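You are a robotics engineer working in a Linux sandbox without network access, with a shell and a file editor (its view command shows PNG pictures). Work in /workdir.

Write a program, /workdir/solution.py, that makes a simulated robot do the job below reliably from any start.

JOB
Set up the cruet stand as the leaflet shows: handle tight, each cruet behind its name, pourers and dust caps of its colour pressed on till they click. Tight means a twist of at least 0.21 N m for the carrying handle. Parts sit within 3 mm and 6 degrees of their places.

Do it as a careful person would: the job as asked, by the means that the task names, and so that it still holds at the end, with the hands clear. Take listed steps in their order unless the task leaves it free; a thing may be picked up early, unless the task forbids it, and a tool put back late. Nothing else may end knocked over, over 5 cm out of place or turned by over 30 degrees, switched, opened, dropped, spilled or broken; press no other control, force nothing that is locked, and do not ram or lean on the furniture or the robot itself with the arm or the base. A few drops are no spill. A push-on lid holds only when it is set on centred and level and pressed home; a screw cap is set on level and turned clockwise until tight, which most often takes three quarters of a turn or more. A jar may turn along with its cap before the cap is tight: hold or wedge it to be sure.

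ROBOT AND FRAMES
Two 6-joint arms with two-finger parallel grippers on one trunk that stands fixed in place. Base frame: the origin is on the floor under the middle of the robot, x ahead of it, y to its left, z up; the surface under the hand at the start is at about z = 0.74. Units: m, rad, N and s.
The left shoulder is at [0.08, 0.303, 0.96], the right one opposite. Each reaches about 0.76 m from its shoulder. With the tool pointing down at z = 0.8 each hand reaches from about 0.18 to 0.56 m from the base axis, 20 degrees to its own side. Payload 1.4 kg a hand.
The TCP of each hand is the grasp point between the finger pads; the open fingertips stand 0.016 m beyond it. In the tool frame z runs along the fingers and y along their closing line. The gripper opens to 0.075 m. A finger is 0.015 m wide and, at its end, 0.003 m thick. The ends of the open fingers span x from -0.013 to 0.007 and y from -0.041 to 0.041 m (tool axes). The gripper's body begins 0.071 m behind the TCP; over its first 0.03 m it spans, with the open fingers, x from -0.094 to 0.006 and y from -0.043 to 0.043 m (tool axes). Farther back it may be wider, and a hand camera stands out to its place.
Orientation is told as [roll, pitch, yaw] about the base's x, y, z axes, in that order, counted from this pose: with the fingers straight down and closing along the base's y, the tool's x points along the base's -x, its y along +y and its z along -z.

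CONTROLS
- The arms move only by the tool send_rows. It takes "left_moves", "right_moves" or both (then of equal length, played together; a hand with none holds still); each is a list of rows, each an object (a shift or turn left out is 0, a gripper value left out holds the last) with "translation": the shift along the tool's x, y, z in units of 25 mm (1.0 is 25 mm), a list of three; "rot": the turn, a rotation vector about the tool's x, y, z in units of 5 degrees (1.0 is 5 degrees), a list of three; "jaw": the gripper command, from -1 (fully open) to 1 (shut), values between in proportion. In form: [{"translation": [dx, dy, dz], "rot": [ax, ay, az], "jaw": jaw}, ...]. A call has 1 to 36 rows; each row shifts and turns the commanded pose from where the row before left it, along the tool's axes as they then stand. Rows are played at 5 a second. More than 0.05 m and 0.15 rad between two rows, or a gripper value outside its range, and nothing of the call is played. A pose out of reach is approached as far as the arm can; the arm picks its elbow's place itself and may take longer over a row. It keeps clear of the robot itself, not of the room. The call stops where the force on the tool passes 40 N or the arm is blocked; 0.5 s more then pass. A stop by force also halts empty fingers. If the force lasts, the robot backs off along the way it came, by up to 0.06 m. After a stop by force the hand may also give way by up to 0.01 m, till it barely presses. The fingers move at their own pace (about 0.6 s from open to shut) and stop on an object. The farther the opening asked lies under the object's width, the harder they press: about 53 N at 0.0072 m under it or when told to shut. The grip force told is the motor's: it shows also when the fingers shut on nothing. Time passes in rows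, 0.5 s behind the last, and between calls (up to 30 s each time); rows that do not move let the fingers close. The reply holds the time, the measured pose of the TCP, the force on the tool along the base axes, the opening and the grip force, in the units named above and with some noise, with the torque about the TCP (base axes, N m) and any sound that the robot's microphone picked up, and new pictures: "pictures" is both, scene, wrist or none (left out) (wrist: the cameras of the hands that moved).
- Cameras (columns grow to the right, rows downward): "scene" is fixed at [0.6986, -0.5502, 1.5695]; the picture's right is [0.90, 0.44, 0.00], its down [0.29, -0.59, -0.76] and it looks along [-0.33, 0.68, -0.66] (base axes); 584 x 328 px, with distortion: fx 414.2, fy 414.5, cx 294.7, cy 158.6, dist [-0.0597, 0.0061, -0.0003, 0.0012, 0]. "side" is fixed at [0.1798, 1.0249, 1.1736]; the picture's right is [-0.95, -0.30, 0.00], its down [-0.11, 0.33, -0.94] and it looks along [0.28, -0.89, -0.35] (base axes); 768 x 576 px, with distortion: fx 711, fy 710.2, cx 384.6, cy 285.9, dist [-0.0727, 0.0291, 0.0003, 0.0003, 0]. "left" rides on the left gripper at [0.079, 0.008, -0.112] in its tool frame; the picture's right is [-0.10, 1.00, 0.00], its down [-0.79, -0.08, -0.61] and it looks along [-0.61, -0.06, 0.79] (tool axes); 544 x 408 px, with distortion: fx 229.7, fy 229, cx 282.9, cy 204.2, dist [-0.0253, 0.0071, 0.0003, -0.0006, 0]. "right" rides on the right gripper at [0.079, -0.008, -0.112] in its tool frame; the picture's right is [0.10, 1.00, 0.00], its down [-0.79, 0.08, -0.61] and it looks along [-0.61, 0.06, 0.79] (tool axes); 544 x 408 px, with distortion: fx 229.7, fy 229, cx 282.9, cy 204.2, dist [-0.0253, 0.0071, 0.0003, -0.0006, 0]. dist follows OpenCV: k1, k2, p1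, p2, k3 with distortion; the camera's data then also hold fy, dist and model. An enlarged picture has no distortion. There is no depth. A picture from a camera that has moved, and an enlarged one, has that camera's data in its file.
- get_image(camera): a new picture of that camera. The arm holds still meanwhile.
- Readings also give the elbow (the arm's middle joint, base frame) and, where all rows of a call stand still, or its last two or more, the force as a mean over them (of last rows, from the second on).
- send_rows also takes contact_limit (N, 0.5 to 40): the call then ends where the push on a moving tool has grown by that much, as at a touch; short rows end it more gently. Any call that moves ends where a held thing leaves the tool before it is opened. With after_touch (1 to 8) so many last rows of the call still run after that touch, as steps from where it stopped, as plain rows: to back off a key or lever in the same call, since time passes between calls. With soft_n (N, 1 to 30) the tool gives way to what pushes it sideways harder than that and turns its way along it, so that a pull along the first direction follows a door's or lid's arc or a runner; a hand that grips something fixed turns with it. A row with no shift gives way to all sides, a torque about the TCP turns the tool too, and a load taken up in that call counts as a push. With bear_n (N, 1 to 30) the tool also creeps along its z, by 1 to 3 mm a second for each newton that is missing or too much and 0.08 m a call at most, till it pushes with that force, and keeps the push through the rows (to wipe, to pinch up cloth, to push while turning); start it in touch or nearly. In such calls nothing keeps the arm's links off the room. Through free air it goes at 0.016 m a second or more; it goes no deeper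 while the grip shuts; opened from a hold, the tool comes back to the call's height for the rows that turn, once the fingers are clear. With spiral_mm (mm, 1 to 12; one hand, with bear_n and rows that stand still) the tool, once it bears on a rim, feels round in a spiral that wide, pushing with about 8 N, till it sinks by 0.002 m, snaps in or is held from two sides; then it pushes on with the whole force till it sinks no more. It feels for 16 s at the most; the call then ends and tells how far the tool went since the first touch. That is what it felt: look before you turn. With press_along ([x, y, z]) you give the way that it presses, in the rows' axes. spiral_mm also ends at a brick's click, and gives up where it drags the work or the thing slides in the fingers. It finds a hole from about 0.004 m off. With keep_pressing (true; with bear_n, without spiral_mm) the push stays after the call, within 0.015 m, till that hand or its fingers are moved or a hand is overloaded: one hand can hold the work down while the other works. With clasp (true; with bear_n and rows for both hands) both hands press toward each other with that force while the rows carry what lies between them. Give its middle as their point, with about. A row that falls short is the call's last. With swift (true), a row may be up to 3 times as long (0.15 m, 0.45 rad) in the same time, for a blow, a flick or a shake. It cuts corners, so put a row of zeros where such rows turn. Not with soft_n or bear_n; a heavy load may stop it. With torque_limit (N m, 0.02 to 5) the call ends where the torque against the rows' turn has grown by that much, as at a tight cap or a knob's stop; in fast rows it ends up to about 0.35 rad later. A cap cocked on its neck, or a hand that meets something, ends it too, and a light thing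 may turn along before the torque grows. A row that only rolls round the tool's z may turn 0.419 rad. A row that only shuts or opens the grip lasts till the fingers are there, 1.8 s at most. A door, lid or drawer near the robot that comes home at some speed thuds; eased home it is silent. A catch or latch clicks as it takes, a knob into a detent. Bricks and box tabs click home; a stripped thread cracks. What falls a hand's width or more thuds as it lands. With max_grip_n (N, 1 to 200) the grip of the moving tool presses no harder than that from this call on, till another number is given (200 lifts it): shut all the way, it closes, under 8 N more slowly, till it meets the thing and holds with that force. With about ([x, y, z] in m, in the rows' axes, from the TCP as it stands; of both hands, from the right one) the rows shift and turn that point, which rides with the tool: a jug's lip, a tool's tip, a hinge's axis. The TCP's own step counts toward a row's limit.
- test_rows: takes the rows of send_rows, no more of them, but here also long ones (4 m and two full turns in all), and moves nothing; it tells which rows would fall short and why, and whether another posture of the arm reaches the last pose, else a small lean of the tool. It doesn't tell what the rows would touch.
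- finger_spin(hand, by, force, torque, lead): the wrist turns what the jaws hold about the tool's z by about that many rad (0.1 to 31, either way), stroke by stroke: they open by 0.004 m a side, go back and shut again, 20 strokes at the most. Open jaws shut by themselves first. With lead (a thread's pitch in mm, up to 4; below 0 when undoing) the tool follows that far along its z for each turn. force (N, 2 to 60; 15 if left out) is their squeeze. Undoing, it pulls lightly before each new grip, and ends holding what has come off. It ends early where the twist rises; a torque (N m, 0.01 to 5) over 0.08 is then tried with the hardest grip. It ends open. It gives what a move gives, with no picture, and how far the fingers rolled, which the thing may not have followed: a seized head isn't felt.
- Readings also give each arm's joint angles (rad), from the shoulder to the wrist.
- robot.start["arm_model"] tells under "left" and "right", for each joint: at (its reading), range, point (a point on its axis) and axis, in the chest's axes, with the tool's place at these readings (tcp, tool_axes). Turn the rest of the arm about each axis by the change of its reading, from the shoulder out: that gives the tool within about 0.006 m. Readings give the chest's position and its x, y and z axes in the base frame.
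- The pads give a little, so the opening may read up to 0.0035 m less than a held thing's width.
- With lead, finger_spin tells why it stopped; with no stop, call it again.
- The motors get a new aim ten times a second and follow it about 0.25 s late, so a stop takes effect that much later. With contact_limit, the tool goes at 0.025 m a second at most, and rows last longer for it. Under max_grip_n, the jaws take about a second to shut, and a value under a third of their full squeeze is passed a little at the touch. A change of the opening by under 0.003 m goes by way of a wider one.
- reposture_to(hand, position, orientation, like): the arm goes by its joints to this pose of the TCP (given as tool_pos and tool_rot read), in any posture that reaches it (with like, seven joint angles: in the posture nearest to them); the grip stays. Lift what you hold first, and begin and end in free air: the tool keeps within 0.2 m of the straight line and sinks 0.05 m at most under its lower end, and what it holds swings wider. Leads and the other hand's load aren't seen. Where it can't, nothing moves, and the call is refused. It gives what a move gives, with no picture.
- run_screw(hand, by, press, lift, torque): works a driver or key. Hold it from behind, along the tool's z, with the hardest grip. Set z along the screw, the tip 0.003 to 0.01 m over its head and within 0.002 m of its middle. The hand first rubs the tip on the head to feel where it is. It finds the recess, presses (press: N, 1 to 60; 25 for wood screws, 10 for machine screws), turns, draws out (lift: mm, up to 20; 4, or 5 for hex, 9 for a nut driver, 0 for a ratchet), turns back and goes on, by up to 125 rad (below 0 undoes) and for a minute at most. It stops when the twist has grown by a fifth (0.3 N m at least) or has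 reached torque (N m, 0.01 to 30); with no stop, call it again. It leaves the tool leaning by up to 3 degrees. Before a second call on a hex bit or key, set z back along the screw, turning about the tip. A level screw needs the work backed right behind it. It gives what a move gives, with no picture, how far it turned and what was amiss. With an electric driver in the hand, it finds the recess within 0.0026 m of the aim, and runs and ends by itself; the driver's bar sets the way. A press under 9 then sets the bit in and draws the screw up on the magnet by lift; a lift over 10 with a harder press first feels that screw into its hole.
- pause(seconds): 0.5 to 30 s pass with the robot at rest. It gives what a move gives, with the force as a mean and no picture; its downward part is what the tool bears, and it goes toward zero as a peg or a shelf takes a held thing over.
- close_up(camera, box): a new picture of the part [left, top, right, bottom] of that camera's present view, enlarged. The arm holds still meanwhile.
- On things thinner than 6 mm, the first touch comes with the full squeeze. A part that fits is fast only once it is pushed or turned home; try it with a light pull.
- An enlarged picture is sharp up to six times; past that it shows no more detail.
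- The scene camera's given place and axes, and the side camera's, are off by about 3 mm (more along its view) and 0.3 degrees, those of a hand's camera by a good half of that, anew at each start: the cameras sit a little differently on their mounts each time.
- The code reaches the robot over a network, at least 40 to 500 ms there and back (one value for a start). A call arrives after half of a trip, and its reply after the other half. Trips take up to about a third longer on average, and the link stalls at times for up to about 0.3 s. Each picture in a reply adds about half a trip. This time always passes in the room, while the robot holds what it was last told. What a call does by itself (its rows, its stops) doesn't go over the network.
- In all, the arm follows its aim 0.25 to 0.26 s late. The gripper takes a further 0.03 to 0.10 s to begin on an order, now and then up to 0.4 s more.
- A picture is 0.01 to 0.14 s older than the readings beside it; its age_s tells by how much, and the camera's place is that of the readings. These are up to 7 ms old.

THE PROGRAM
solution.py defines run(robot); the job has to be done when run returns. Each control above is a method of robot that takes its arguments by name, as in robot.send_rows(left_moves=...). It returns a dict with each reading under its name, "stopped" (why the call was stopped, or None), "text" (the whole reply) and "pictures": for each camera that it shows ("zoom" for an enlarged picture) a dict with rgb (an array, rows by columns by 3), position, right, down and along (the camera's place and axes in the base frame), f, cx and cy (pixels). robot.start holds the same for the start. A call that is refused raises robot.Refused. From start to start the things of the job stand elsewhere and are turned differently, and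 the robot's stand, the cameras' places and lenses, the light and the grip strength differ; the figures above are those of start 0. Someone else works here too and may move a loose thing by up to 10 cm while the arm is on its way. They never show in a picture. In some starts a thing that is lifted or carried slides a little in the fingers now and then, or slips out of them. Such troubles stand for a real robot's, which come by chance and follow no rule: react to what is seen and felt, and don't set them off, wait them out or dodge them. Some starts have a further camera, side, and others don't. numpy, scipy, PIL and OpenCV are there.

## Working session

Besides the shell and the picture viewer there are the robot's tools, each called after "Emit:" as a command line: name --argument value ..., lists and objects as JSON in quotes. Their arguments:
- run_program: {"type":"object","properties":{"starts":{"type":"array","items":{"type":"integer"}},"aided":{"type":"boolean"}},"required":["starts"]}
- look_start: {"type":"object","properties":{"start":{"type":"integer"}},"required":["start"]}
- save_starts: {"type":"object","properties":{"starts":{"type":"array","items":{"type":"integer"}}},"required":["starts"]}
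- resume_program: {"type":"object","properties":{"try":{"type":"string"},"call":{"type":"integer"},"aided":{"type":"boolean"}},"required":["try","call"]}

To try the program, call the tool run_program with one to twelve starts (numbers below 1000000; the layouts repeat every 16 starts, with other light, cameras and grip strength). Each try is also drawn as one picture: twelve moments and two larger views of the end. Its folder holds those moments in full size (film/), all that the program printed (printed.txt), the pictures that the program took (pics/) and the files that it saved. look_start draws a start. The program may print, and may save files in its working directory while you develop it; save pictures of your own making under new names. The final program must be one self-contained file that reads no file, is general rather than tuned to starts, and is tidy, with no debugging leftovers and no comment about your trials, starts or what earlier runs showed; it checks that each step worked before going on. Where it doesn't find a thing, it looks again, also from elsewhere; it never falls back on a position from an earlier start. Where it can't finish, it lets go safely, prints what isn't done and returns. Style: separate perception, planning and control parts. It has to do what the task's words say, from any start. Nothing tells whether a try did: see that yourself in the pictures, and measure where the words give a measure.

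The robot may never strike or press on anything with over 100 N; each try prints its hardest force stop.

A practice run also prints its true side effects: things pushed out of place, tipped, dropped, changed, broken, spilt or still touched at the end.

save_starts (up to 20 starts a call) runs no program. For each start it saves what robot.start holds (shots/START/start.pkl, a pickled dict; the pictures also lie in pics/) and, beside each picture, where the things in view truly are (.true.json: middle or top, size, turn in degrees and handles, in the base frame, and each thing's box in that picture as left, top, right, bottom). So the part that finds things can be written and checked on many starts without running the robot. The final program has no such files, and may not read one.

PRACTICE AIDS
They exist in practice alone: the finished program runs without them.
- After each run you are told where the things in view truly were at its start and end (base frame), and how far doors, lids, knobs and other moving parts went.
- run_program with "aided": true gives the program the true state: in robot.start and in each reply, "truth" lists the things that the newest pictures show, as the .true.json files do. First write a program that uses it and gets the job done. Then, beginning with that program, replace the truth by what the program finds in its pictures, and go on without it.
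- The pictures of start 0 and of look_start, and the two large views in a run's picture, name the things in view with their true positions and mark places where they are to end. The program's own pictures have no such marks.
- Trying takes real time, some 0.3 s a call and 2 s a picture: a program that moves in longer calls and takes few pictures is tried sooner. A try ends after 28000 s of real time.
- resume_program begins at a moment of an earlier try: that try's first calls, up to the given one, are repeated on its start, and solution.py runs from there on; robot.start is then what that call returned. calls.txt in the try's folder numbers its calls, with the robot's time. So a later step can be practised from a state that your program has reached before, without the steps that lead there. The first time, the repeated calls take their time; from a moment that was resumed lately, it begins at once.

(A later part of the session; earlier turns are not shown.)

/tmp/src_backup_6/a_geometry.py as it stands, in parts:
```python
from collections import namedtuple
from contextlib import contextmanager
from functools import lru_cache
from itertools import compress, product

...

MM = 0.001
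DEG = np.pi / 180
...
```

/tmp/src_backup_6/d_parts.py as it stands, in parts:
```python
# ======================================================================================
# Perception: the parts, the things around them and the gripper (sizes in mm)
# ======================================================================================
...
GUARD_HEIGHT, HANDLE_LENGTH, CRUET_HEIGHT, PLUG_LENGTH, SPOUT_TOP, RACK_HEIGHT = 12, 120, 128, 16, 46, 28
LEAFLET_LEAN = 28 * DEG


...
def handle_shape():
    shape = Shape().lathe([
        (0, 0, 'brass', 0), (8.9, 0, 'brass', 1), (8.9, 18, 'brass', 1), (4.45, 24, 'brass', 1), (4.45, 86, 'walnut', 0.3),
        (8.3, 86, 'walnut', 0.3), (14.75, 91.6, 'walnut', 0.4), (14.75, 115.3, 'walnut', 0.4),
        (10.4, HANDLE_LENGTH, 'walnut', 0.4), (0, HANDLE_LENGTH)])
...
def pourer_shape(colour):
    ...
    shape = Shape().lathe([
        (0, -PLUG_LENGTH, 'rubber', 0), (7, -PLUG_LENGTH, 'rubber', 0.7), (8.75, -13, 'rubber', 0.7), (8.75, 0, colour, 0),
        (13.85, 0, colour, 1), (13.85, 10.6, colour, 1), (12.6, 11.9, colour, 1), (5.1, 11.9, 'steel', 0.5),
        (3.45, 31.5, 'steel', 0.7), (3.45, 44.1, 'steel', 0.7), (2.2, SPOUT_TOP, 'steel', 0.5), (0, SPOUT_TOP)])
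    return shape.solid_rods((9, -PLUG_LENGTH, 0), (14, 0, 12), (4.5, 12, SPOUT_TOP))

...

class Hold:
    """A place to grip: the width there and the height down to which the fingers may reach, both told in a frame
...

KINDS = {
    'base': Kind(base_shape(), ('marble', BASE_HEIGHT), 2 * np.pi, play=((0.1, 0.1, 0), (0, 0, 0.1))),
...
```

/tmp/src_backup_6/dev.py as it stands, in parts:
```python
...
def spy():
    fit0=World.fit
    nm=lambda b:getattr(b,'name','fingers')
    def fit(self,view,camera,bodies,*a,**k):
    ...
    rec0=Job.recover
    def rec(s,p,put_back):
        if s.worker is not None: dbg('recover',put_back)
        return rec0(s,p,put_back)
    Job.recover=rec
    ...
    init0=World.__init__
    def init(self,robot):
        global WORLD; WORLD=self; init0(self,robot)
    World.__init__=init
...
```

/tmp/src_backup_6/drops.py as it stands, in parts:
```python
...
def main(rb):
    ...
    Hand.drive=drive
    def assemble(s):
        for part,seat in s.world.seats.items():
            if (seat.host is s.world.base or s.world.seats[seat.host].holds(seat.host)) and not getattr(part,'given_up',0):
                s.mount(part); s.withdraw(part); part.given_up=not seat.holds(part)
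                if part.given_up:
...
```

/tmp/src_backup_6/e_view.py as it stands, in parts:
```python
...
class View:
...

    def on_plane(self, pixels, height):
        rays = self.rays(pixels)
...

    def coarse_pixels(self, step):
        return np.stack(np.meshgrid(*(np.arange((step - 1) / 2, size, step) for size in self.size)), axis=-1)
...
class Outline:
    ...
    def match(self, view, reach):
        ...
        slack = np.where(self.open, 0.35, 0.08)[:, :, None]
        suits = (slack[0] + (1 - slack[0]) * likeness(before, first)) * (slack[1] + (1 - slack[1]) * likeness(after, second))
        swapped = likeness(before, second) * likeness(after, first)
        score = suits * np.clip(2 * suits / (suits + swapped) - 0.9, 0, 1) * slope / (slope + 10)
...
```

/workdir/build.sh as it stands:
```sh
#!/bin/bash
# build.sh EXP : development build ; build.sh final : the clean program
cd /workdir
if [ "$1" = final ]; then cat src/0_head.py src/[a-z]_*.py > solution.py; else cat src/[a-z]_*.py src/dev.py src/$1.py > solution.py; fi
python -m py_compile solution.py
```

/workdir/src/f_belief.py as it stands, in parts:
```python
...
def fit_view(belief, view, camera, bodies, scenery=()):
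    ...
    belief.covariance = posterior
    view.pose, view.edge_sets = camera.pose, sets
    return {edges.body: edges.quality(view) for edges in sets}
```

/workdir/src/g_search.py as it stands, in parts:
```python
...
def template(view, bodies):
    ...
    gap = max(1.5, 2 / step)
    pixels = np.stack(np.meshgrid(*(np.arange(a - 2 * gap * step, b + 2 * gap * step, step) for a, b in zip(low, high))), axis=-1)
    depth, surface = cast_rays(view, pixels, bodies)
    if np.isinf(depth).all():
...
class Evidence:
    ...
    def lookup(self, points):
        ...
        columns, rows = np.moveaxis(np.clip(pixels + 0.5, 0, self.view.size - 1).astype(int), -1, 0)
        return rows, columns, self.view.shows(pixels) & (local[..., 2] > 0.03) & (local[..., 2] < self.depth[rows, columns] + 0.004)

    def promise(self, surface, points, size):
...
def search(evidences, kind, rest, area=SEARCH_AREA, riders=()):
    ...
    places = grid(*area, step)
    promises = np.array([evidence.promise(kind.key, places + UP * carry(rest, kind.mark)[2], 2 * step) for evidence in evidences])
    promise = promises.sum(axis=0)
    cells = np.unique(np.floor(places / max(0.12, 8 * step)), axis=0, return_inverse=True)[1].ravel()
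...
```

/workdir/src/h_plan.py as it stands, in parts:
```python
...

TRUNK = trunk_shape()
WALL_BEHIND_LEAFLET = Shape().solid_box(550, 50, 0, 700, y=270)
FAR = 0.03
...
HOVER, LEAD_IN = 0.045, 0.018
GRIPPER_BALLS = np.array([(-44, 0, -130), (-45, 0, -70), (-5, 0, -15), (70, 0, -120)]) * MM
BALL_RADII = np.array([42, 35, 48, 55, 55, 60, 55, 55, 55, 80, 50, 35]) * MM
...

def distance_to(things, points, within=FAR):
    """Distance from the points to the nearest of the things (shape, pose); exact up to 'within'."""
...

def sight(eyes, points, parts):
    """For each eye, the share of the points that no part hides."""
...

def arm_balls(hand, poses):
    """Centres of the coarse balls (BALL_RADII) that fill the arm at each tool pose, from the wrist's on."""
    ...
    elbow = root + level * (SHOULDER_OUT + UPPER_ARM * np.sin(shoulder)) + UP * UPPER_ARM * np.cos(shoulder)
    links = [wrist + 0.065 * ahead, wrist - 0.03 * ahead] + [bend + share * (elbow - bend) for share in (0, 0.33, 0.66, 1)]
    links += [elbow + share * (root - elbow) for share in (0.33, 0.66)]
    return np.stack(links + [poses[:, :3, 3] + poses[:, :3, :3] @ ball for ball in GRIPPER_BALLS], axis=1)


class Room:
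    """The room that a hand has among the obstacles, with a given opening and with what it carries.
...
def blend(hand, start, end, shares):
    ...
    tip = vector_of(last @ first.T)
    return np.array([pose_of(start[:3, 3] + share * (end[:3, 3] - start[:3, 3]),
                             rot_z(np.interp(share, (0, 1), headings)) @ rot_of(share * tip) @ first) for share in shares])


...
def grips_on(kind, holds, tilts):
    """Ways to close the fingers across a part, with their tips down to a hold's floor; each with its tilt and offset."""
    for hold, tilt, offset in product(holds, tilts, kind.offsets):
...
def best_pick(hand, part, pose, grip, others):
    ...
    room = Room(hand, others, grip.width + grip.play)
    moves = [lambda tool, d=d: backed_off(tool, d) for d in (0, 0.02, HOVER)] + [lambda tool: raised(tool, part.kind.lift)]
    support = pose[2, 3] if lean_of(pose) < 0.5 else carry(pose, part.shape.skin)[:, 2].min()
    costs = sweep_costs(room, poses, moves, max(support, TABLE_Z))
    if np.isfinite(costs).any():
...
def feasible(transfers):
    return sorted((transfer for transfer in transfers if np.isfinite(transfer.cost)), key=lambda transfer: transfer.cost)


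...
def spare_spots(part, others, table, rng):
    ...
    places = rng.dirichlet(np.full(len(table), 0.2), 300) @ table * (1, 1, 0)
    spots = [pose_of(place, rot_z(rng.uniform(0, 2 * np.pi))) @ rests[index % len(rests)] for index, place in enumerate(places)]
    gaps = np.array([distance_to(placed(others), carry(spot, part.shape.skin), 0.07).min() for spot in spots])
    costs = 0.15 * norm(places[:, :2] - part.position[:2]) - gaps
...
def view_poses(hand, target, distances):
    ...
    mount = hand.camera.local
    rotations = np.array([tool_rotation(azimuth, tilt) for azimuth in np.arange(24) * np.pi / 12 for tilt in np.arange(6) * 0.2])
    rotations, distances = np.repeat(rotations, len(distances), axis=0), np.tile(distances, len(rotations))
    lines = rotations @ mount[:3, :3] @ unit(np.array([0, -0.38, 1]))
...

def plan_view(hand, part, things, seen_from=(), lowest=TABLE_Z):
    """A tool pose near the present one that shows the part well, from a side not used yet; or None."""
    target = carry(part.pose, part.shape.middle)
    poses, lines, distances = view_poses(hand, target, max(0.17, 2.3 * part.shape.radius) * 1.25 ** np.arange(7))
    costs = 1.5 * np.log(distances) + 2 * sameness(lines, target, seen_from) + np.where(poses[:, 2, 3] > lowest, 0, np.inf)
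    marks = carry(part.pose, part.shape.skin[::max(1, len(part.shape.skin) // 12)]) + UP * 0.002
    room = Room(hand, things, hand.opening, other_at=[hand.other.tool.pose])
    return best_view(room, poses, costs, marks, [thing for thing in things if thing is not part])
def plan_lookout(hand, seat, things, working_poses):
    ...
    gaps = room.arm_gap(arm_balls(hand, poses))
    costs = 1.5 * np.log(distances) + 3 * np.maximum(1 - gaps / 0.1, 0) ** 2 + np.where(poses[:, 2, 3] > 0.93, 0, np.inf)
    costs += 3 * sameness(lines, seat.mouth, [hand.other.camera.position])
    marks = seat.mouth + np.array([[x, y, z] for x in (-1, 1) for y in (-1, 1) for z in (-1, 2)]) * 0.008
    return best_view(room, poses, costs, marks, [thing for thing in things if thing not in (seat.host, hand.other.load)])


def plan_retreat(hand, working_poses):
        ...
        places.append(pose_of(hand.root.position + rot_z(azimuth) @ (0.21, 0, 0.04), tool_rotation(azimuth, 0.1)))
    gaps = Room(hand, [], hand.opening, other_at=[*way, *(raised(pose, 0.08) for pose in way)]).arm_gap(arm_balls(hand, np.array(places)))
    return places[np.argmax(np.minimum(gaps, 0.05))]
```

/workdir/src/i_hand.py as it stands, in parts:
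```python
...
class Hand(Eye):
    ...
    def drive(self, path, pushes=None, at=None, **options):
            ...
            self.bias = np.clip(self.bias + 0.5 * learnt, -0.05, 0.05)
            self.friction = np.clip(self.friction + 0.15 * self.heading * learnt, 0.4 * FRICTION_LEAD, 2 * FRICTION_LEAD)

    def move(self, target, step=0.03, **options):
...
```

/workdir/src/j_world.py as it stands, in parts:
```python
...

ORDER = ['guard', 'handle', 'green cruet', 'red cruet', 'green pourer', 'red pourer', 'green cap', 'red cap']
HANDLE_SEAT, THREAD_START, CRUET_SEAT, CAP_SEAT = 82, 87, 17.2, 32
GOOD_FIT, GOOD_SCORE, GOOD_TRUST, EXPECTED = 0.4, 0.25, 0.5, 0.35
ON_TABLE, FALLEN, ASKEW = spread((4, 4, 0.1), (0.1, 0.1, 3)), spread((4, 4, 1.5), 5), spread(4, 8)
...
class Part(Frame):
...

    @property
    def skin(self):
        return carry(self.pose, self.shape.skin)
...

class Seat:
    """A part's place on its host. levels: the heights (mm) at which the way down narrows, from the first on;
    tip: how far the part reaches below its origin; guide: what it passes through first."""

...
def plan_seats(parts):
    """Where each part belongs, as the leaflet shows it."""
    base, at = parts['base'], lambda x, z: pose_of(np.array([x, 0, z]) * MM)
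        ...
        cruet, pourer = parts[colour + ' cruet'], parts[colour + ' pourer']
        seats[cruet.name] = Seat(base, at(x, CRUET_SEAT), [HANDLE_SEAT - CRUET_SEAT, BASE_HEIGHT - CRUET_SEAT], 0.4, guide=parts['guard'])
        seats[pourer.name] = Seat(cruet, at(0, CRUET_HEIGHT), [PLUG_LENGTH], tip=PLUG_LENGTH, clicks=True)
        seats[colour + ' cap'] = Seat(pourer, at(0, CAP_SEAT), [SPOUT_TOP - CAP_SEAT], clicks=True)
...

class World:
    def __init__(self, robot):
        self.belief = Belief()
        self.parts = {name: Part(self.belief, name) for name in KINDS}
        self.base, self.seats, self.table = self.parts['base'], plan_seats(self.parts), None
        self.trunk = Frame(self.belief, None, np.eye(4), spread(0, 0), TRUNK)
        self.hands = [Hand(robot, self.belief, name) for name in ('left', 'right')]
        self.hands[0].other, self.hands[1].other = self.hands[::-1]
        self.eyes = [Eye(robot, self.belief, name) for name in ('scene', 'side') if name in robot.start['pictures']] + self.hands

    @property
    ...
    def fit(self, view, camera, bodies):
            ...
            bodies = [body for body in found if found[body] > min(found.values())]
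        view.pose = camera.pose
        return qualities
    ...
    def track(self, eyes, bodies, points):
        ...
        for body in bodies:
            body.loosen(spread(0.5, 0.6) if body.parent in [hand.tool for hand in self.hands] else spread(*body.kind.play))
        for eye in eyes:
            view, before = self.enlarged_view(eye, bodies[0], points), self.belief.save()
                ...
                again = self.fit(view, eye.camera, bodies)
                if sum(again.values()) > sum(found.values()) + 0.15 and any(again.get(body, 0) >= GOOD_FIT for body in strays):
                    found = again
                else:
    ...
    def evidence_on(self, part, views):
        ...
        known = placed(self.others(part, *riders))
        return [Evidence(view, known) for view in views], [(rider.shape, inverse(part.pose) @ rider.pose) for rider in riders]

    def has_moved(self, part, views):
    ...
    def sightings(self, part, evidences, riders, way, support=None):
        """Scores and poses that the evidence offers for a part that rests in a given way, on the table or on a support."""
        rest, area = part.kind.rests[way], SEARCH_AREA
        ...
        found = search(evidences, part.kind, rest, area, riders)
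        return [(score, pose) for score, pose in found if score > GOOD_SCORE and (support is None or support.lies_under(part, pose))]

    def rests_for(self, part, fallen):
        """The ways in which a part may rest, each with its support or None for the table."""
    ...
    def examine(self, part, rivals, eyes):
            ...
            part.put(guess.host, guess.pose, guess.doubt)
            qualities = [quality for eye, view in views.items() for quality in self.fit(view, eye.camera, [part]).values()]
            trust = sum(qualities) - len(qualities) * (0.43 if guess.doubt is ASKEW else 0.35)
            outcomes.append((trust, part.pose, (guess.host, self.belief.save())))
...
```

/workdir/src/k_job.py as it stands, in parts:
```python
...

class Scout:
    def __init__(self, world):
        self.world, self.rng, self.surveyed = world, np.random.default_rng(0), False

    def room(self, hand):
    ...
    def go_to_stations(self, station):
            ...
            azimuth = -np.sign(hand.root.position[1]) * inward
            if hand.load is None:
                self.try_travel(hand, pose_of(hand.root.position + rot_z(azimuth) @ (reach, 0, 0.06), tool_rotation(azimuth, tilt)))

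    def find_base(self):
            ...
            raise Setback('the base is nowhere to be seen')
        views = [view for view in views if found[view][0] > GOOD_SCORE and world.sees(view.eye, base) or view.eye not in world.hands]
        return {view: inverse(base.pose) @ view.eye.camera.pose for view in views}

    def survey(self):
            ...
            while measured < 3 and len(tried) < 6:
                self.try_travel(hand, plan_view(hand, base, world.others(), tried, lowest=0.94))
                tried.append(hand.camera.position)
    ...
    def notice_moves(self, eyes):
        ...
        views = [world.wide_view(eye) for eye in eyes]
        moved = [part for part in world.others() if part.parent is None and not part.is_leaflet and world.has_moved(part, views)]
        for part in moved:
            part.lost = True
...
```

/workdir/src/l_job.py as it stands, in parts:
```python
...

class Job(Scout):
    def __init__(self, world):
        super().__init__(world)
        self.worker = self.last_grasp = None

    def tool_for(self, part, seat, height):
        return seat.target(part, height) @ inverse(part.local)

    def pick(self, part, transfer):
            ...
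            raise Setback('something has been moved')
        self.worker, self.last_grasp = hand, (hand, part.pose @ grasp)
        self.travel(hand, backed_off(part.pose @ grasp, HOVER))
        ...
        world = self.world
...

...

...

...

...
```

```bash
cd /workdir/tools && cat > /tmp/x.py <<'E'
from ed import *
import os,re
def cut(p,a,b):
    p='/workdir/'+p; s=open(p).read(); i=s.index(a); j=len(s) if b is None else s.index(b,i); open(p,'w').write(s[:i]+s[j:]); return s[i:j]
BAR='# '+'='*86
def head(*t): return '\n\n'+BAR+'\n'+''.join('# '+x+'\n' for x in t)+BAR+'\n\n'
# ---- head
imports=cut('src/a_geometry.py','from collections','MM = 0.001')
open('/workdir/src/0_head.py','w').write('''"""Sets up the cruet stand as its leaflet shows: guard, carrying handle, cruets, pourers, dust caps.

Perception  Solid models of the parts are searched for in wide pictures and fitted to the edges in enlarged ones.
            One Kalman filter holds the parts' poses together with the errors of the arms and the cameras.
Planning    Chooses the hand, the grip, the side to work from, free routes and places to look from.
Control     Moves the soft arms to measured targets and makes them push with given forces.
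The job     Takes each part and seats it while both hand cameras watch. The handle is screwed on until the twist
            shows it tight; pourers and caps are pressed until they click. Each step is checked, and a part that has
            been moved or dropped is searched for and taken again.

Units are m, rad and N, unless told otherwise.
"""

'''+imports)
# ---- helpers that belong to the models
dist=cut('src/h_plan.py','def distance_to(','def sight(').replace('within=FAR','within=0.03')
balls=cut('src/h_plan.py','def arm_balls(','class Room')
consts=cut('src/h_plan.py','GRIPPER_BALLS =','\n# Grip:')
sub('src/h_plan.py',[('TRUNK = trunk_shape()\n','')])
open('/workdir/src/c_shapes.py','a').write('\n\n'+dist.rstrip()+'\n')
balls=balls.replace('''    links = [wrist + 0.065 * ahead, wrist - 0.03 * ahead] + [bend + share * (elbow - bend) for share in (0, 0.33, 0.66, 1)]
''','''    links = [wrist + 0.065 * ahead, wrist - 0.03 * ahead]
    links += [bend + share * (elbow - bend) for share in (0, 0.33, 0.66, 1)]
''')
sub('src/d_parts.py',[('class Hold:',balls+'class Hold:'),('LEAFLET_LEAN = 28 * DEG\n','LEAFLET_LEAN = 28 * DEG\n'+consts),("KINDS = {","TRUNK = trunk_shape()\nKINDS = {"),
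('the things around them and the gripper','the things around them and the robot'),
('''(4.45, 24, 'brass', 1), (4.45, 86, 'walnut', 0.3),
        (8.3, 86''','''(4.45, 24, 'brass', 1),
        (4.45, 86, 'walnut', 0.3), (8.3, 86'''),
('''(8.75, -13, 'rubber', 0.7), (8.75, 0, colour, 0),
        (13.85, 0, colour, 1), (13.85, 10.6, colour, 1), (12.6, 11.9, colour, 1), (5.1, 11.9, 'steel', 0.5),
        (3.45, 31.5, 'steel', 0.7), (3.45, 44.1, 'steel', 0.7), (2.2, SPOUT_TOP, 'steel', 0.5), (0, SPOUT_TOP)])''','''(8.75, -13, 'rubber', 0.7),
        (8.75, 0, colour, 0), (13.85, 0, colour, 1), (13.85, 10.6, colour, 1), (12.6, 11.9, colour, 1),
        (5.1, 11.9, 'steel', 0.5), (3.45, 31.5, 'steel', 0.7), (3.45, 44.1, 'steel', 0.7),
        (2.2, SPOUT_TOP, 'steel', 0.5), (0, SPOUT_TOP)])''')])
sub('src/e_view.py',[('''        suits = (slack[0] + (1 - slack[0]) * likeness(before, first)) * (slack[1] + (1 - slack[1]) * likeness(after, second))
''','''        suits = (slack + (1 - slack) * [likeness(before, first), likeness(after, second)]).prod(axis=0)
''')])
cut('src/e_view.py','    def on_plane(','    def coarse_pixels')
sub('src/f_belief.py',[('view.pose, view.edge_sets = camera.pose, sets','view.pose = camera.pose')])
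sub('src/g_search.py',[('''    pixels = np.stack(np.meshgrid(*(np.arange(a - 2 * gap * step, b + 2 * gap * step, step) for a, b in zip(low, high))), axis=-1)
''','''    ticks = [np.arange(a - 2 * gap * step, b + 2 * gap * step, step) for a, b in zip(low, high)]
    pixels = np.stack(np.meshgrid(*ticks), axis=-1)
'''),('''        return rows, columns, self.view.shows(pixels) & (local[..., 2] > 0.03) & (local[..., 2] < self.depth[rows, columns] + 0.004)
''','''        in_front = (local[..., 2] > 0.03) & (local[..., 2] < self.depth[rows, columns] + 0.004)
        return rows, columns, self.view.shows(pixels) & in_front
'''),('''    promises = np.array([evidence.promise(kind.key, places + UP * carry(rest, kind.mark)[2], 2 * step) for evidence in evidences])
''','''    marks = places + UP * carry(rest, kind.mark)[2]
    promises = np.array([evidence.promise(kind.key, marks, 2 * step) for evidence in evidences])
''')])
sub('src/h_plan.py',[('''    return np.array([pose_of(start[:3, 3] + share * (end[:3, 3] - start[:3, 3]),
                             rot_z(np.interp(share, (0, 1), headings)) @ rot_of(share * tip) @ first) for share in shares])
''','''    rotation = lambda share: rot_z(np.interp(share, (0, 1), headings)) @ rot_of(share * tip) @ first
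    return np.array([pose_of(start[:3, 3] + share * (end - start)[:3, 3], rotation(share)) for share in shares])
'''),('''with their tips down to a hold's floor; each with its tilt and offset."""''','''their tips down to a hold's floor; each with its tilt and offset."""'''),
('''for d in (0, 0.02, HOVER)] + [lambda tool: raised(tool, part.kind.lift)]
''','''for d in (0, 0.02, HOVER)]
    moves += [lambda tool: raised(tool, part.kind.lift)]
'''),('''    return sorted((transfer for transfer in transfers if np.isfinite(transfer.cost)), key=lambda transfer: transfer.cost)
''','''    return sorted((each for each in transfers if np.isfinite(each.cost)), key=lambda each: each.cost)
'''),('''    spots = [pose_of(place, rot_z(rng.uniform(0, 2 * np.pi))) @ rests[index % len(rests)] for index, place in enumerate(places)]
''','''    spots = [pose_of(place, rot_z(rng.uniform(0, 2 * np.pi))) @ rest for place, rest in zip(places, cycle(rests))]
'''),('''    rotations = np.array([tool_rotation(azimuth, tilt) for azimuth in np.arange(24) * np.pi / 12 for tilt in np.arange(6) * 0.2])
''','''    rotations = np.array([tool_rotation(*angles) for angles in product(np.arange(24) * 15 * DEG, np.arange(6) * 0.2)])
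'''),('''seen_from) + np.where(poses[:, 2, 3] > lowest, 0, np.inf)
''','''seen_from)
    costs[poses[:, 2, 3] < lowest] = np.inf
'''),('''** 2 + np.where(poses[:, 2, 3] > 0.93, 0, np.inf)
    costs += 3 * sameness(lines, seat.mouth, [hand.other.camera.position])
''','''** 2
    costs += 3 * sameness(lines, seat.mouth, [hand.other.camera.position])
    costs[poses[:, 2, 3] < 0.93] = np.inf
'''),('''    return best_view(room, poses, costs, marks, [thing for thing in things if thing not in (seat.host, hand.other.load)])
''','''    in_the_way = [thing for thing in things if thing not in (seat.host, hand.other.load)]
    return best_view(room, poses, costs, marks, in_the_way)
'''),('''    gaps = Room(hand, [], hand.opening, other_at=[*way, *(raised(pose, 0.08) for pose in way)]).arm_gap(arm_balls(hand, np.array(places)))
    return places[np.argmax(np.minimum(gaps, 0.05))]''','''    room = Room(hand, [], hand.opening, other_at=[*way, *(raised(pose, 0.08) for pose in way)])
    return places[np.argmax(np.minimum(room.arm_gap(arm_balls(hand, np.array(places))), 0.05))]'''),
('def plan_view(hand, part, things, seen_from=(), lowest=TABLE_Z):','def plan_view(hand, part, things, seen_from):'),('< lowest] = np.inf','< 0.94] = np.inf'),
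('"""A tool pose near the present one that shows','"""A high tool pose near the present one that shows')])
sub('src/k_job.py',[(', lowest=0.94','')])
sub('src/0_head.py',[('compress, product','compress, cycle, product')])
sub('src/i_hand.py',[('''            self.friction = np.clip(self.friction + 0.15 * self.heading * learnt, 0.4 * FRICTION_LEAD, 2 * FRICTION_LEAD)
''','''            self.friction = np.clip(self.friction + 0.15 * self.heading * learnt, *np.outer((0.4, 2), FRICTION_LEAD))
''')])
# ---- the world
seat=cut('src/j_world.py','class Seat:','class World:')
order=cut('src/j_world.py',"ORDER = [","GOOD_FIT,")
seat=seat.replace('''        seats[cruet.name] = Seat(base, at(x, CRUET_SEAT), [HANDLE_SEAT - CRUET_SEAT, BASE_HEIGHT - CRUET_SEAT], 0.4, guide=parts['guard'])
''','''        levels = [HANDLE_SEAT - CRUET_SEAT, BASE_HEIGHT - CRUET_SEAT]
        seats[cruet.name] = Seat(base, at(x, CRUET_SEAT), levels, 0.4, guide=parts['guard'])
''').replace('''    """Where each part belongs, as the leaflet shows it."""''','''    """The parts in the order of the leaflet's steps, each with its seat."""''').replace('''    tip: how far the part reaches below its origin; guide: what it passes through first."""''','''    best_tilt: the tool's tilt that suits it; tip: how far the part reaches below its origin; guide: what it passes
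    through first."""''')
open('/workdir/src/i_seats.py','w').write(head('Planning: where each part belongs')+order+'\n\n'+seat.rstrip()+'\n')
between('src/j_world.py','class World:','    @property\n    def robot_parts','''class World:
    """The parts and their seats, and the eyes that measure them: the fixed cameras and the hands."""

    def __init__(self, belief, hands, fixed_eyes):
        self.belief, self.hands, self.eyes = belief, hands, fixed_eyes + hands
        self.parts = {name: Part(belief, name) for name in KINDS}
        self.base, self.seats, self.table = self.parts['base'], plan_seats(self.parts), None
        self.trunk = Frame(belief, None, np.eye(4), spread(0, 0), TRUNK)

''')
sub('src/j_world.py',[('''            body.loosen(spread(0.5, 0.6) if body.parent in [hand.tool for hand in self.hands] else spread(*body.kind.play))
''','''            held = any(body is hand.load for hand in self.hands)
            body.loosen(spread(0.5, 0.6) if held else spread(*body.kind.play))
'''),('''                if sum(again.values()) > sum(found.values()) + 0.15 and any(again.get(body, 0) >= GOOD_FIT for body in strays):
''','''                caught = any(again.get(body, 0) >= GOOD_FIT for body in strays)
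                if caught and sum(again.values()) > sum(found.values()) + 0.15:
'''),('''        return [Evidence(view, known) for view in views], [(rider.shape, inverse(part.pose) @ rider.pose) for rider in riders]
''','''        evidences = [Evidence(view, known) for view in views]
        return evidences, [(rider.shape, inverse(part.pose) @ rider.pose) for rider in riders]
'''),('''"""Scores and poses that the evidence offers for a part that rests in a given way, on the table or on a support."""''','''"""Scores and poses for a part that rests in a given way, on the table or on a support."""'''),
('''        return [(score, pose) for score, pose in found if score > GOOD_SCORE and (support is None or support.lies_under(part, pose))]
''','''        return [(score, pose) for score, pose in found
                if score > GOOD_SCORE and (support is None or support.lies_under(part, pose))]
'''),('''            qualities = [quality for eye, view in views.items() for quality in self.fit(view, eye.camera, [part]).values()]
''','''            qualities = [quality for eye in eyes for quality in self.fit(views[eye], eye.camera, [part]).values()]
''')])
sub('src/k_job.py',[('''            if hand.load is None:
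                self.try_travel(hand, pose_of(hand.root.position + rot_z(azimuth) @ (reach, 0, 0.06), tool_rotation(azimuth, tilt)))
''','''            position = hand.root.position + rot_z(azimuth) @ (reach, 0, 0.06)
            if hand.load is None:
                self.try_travel(hand, pose_of(position, tool_rotation(azimuth, tilt)))
'''),('''        views = [view for view in views if found[view][0] > GOOD_SCORE and world.sees(view.eye, base) or view.eye not in world.hands]
''','''        views = [view for view in views
                 if found[view][0] > GOOD_SCORE and world.sees(view.eye, base) or view.eye not in world.hands]
'''),('''        moved = [part for part in world.others() if part.parent is None and not part.is_leaflet and world.has_moved(part, views)]
''','''        loose = [part for part in world.others() if part.parent is None and not part.is_leaflet]
        moved = [part for part in loose if world.has_moved(part, views)]
'''),('class Scout:\n','class Scout:\n    """Moves the hands about without touching anything, and finds things with them."""\n\n')])
sub('src/l_job.py',[('''        unsquared = step_between(inverse(grasp), inverse(hand.tool.pose) @ part.pose)
''','''        unsquared = step_between(inverse(grasp), inverse(hand.tool.pose) @ part.pose) * (1, 0, 1, 0, 1, 0)
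'''),('unsquared * (1, 0, 1, 0, 1, 0))','unsquared)'),
('''        stand = [thing for thing in (world.base, world.parts['guard']) if thing is world.base or thing.rides_on(world.base)]
''','''        guard = world.parts['guard']
        stand = [world.base, guard] if guard.rides_on(world.base) else [world.base]
'''),('''            hand.settle(self.tool_for(part, seat, level + 0.007), carry(part.local, seat.tip), 1.5 * MM, 2.5 * MM, tries=2)
''','''            tip = carry(part.local, seat.tip)
            hand.settle(self.tool_for(part, seat, level + 0.007), tip, 1.5 * MM, 2.5 * MM, tries=2)
'''),('''            goal = placing(0, hand, part.grip, part, spare_seat(self.world.base, pose), self.world.others(part)).onward[0]
''','''            spot = spare_seat(self.world.base, pose)
            goal = placing(0, hand, part.grip, part, spot, self.world.others(part)).onward[0]
'''),('''class Job(Scout):
    def __init__(self, world):
        super().__init__(world)
        self.worker = self.last_grasp = None
''','''class Job(Scout):
    """The worker is the hand that is at a part or holds it, and that part is the work."""

    def __init__(self, world):
        super().__init__(world)
        self.worker = self.work = self.last_grasp = None
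'''),('self.worker, self.last_grasp = hand, (hand, part.pose @ grasp)','self.worker, self.work, self.last_grasp = hand, part, (hand, part.pose @ grasp)')])
between('src/l_job.py','    def recover(','    def mount(','''    def recover(self, put_back):
        """Frees the worker, unless it still holds its part and is to try again."""
        hand, part = self.worker, self.work
        if hand is None:
            return
        seat = self.world.seats[part]
        if hand.load is not None and not hand.grips(part):
            part.attach(None, part.pose, FALLEN)
            part.lost, hand.load = True, None
        if hand.load is None:
            self.let_go(hand, part, None)
        elif seat.engages(part) and (put_back or seat.guide is not None):
            self.let_go(hand, part, seat.host)
            part.lost = True
        elif put_back:
            self.set_down(hand, part, part.origin)
        else:
            hand.relax()

''')
sub('src/l_job.py',[('self.recover(part, put_back or tried == TRIES)','self.recover(put_back or tried == TRIES or self.work is not part)')])
between('src/l_job.py','    def withdraw(','    def inspect(','''    def withdraw(self):
        """Puts down whatever is still held, where it came from or else in a spare spot, and frees the hand."""
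        for _ in range(5):
            try:
                return self.recover(put_back=True)
            except Setback as setback:
                print('%s: %s' % (self.work.name, setback))
                for spot in spare_spots(self.work, self.world.others(self.work), self.world.table, self.rng)[:1]:
                    self.work.origin = spot

''')
between('src/l_job.py','    def assemble(',None,'''    def assemble(self):
        """Goes through the leaflet's steps in their order, as far as they succeed."""
        for part, seat in self.world.seats.items():
            try:
                self.mount(part)
            finally:
                self.withdraw()
            if not seat.holds(part):
                return
''')
open('/workdir/src/m_run.py','w').write('''

def connect(robot):
    belief = Belief()
    left, right = Hand(robot, belief, 'left'), Hand(robot, belief, 'right')
    left.other, right.other = right, left
    fixed_eyes = [Eye(robot, belief, name) for name in ('scene', 'side') if name in robot.start['pictures']]
    return World(belief, [left, right], fixed_eyes)


def run(robot):
    job = Job(connect(robot))
    for _ in range(ROUNDS):
        try:
            if not job.surveyed:
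                job.survey()
            job.assemble()
            if not job.inspect():
                break
        except (Setback, ArithmeticError, LookupError, ValueError) as trouble:
            print('The round was cut short: %s.' % trouble)
    undone = [part.name for part, seat in job.world.seats.items() if not seat.holds(part)]
    print('Not done: %s.' % ', '.join(undone) if undone else 'The cruet stand is set up.')
''')
os.chdir('/workdir/src'); os.rename('j_world.py','h_world.py'); os.rename('h_plan.py','j_plan.py'); os.rename('i_hand.py','k_hand.py'); os.rename('k_job.py','l_scout.py'); os.rename('l_job.py','m_job.py'); os.rename('m_run.py','n_run.py')
sub('build.sh',[('else cat src/[a-z]','else cat src/0_head.py src/[a-z]')])
sub('tools/lib.py',[("'/workdir/src/[a-z]_*.py'","'/workdir/src/[0a-z]_*.py'")])
sub('src/dev.py',[('''    def rec(s,p,put_back):''','''    def rec(s,put_back):'''),('rec0(s,p,put_back)','rec0(s,put_back)'),('def init(self,robot):','def init(self,*a):'),('init0(self,robot)','init0(self,*a)'),
('''    nm=lambda b''','''    q0=EdgeSet.quality; fv0=fit_view
    def quality(self,view): view.edge_sets.append(self); return q0(self,view)
    def fv(belief,view,*a): view.edge_sets=[]; return fv0(belief,view,*a)
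    EdgeSet.quality=quality; globals()['fit_view']=fv
    nm=lambda b''')])
sub('src/drops.py',[('s.withdraw(part)','s.withdraw()')])
for f in ('lyoff.py','wall.py'): sub('tools/'+f,[('World(NS(start=st))','connect(NS(start=st))')])
E
PYTHONPATH=. python /tmp/x.py && cd /workdir && ./build.sh full && python tools/smoke.py && ./build.sh final && python tools/smoke.py && awk 'length>120' solution.py; wc solution.py; python - <<'E'
import ast,re
s=open('/workdir/solution.py').read(); t=ast.parse(s)
names=set()
for n in ast.walk(t):
    if isinstance(n,(ast.FunctionDef,ast.ClassDef)): names.add(n.name)
    if isinstance(n,ast.Name) and isinstance(n.ctx,ast.Store): names.add(n.id)
    if isinstance(n,ast.Attribute) and isinstance(n.ctx,ast.Store): names.add(n.attr)
    if isinstance(n,ast.arg): names.add(n.arg)
print([n for n in names if len(re.findall(r'\b'+n+r'\b',s))<2])
E
```

```text
replayed 46 calls
replayed 46 calls
        (4.45, 86, 'walnut', 0.3), (8.3, 86, 'walnut', 0.3), (14.75, 91.6, 'walnut', 0.4), (14.75, 115.3, 'walnut', 0.4),
  2456  14590 123886 solution.py
['run', '__len__']
```

```bash
cd /workdir/tools && cat > /tmp/x.py <<'E'
from ed import *
sub('src/d_parts.py',[('''(14.75, 91.6, 'walnut', 0.4), (14.75, 115.3, 'walnut', 0.4),
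        (10.4''','''(14.75, 91.6, 'walnut', 0.4),
        (14.75, 115.3, 'walnut', 0.4), (10.4''')])
E
PYTHONPATH=. python /tmp/x.py && cd /workdir && ./build.sh final && python tools/smoke.py && cp solution.py /workdir/old/final_1.py
```

```text
replayed 46 calls
```

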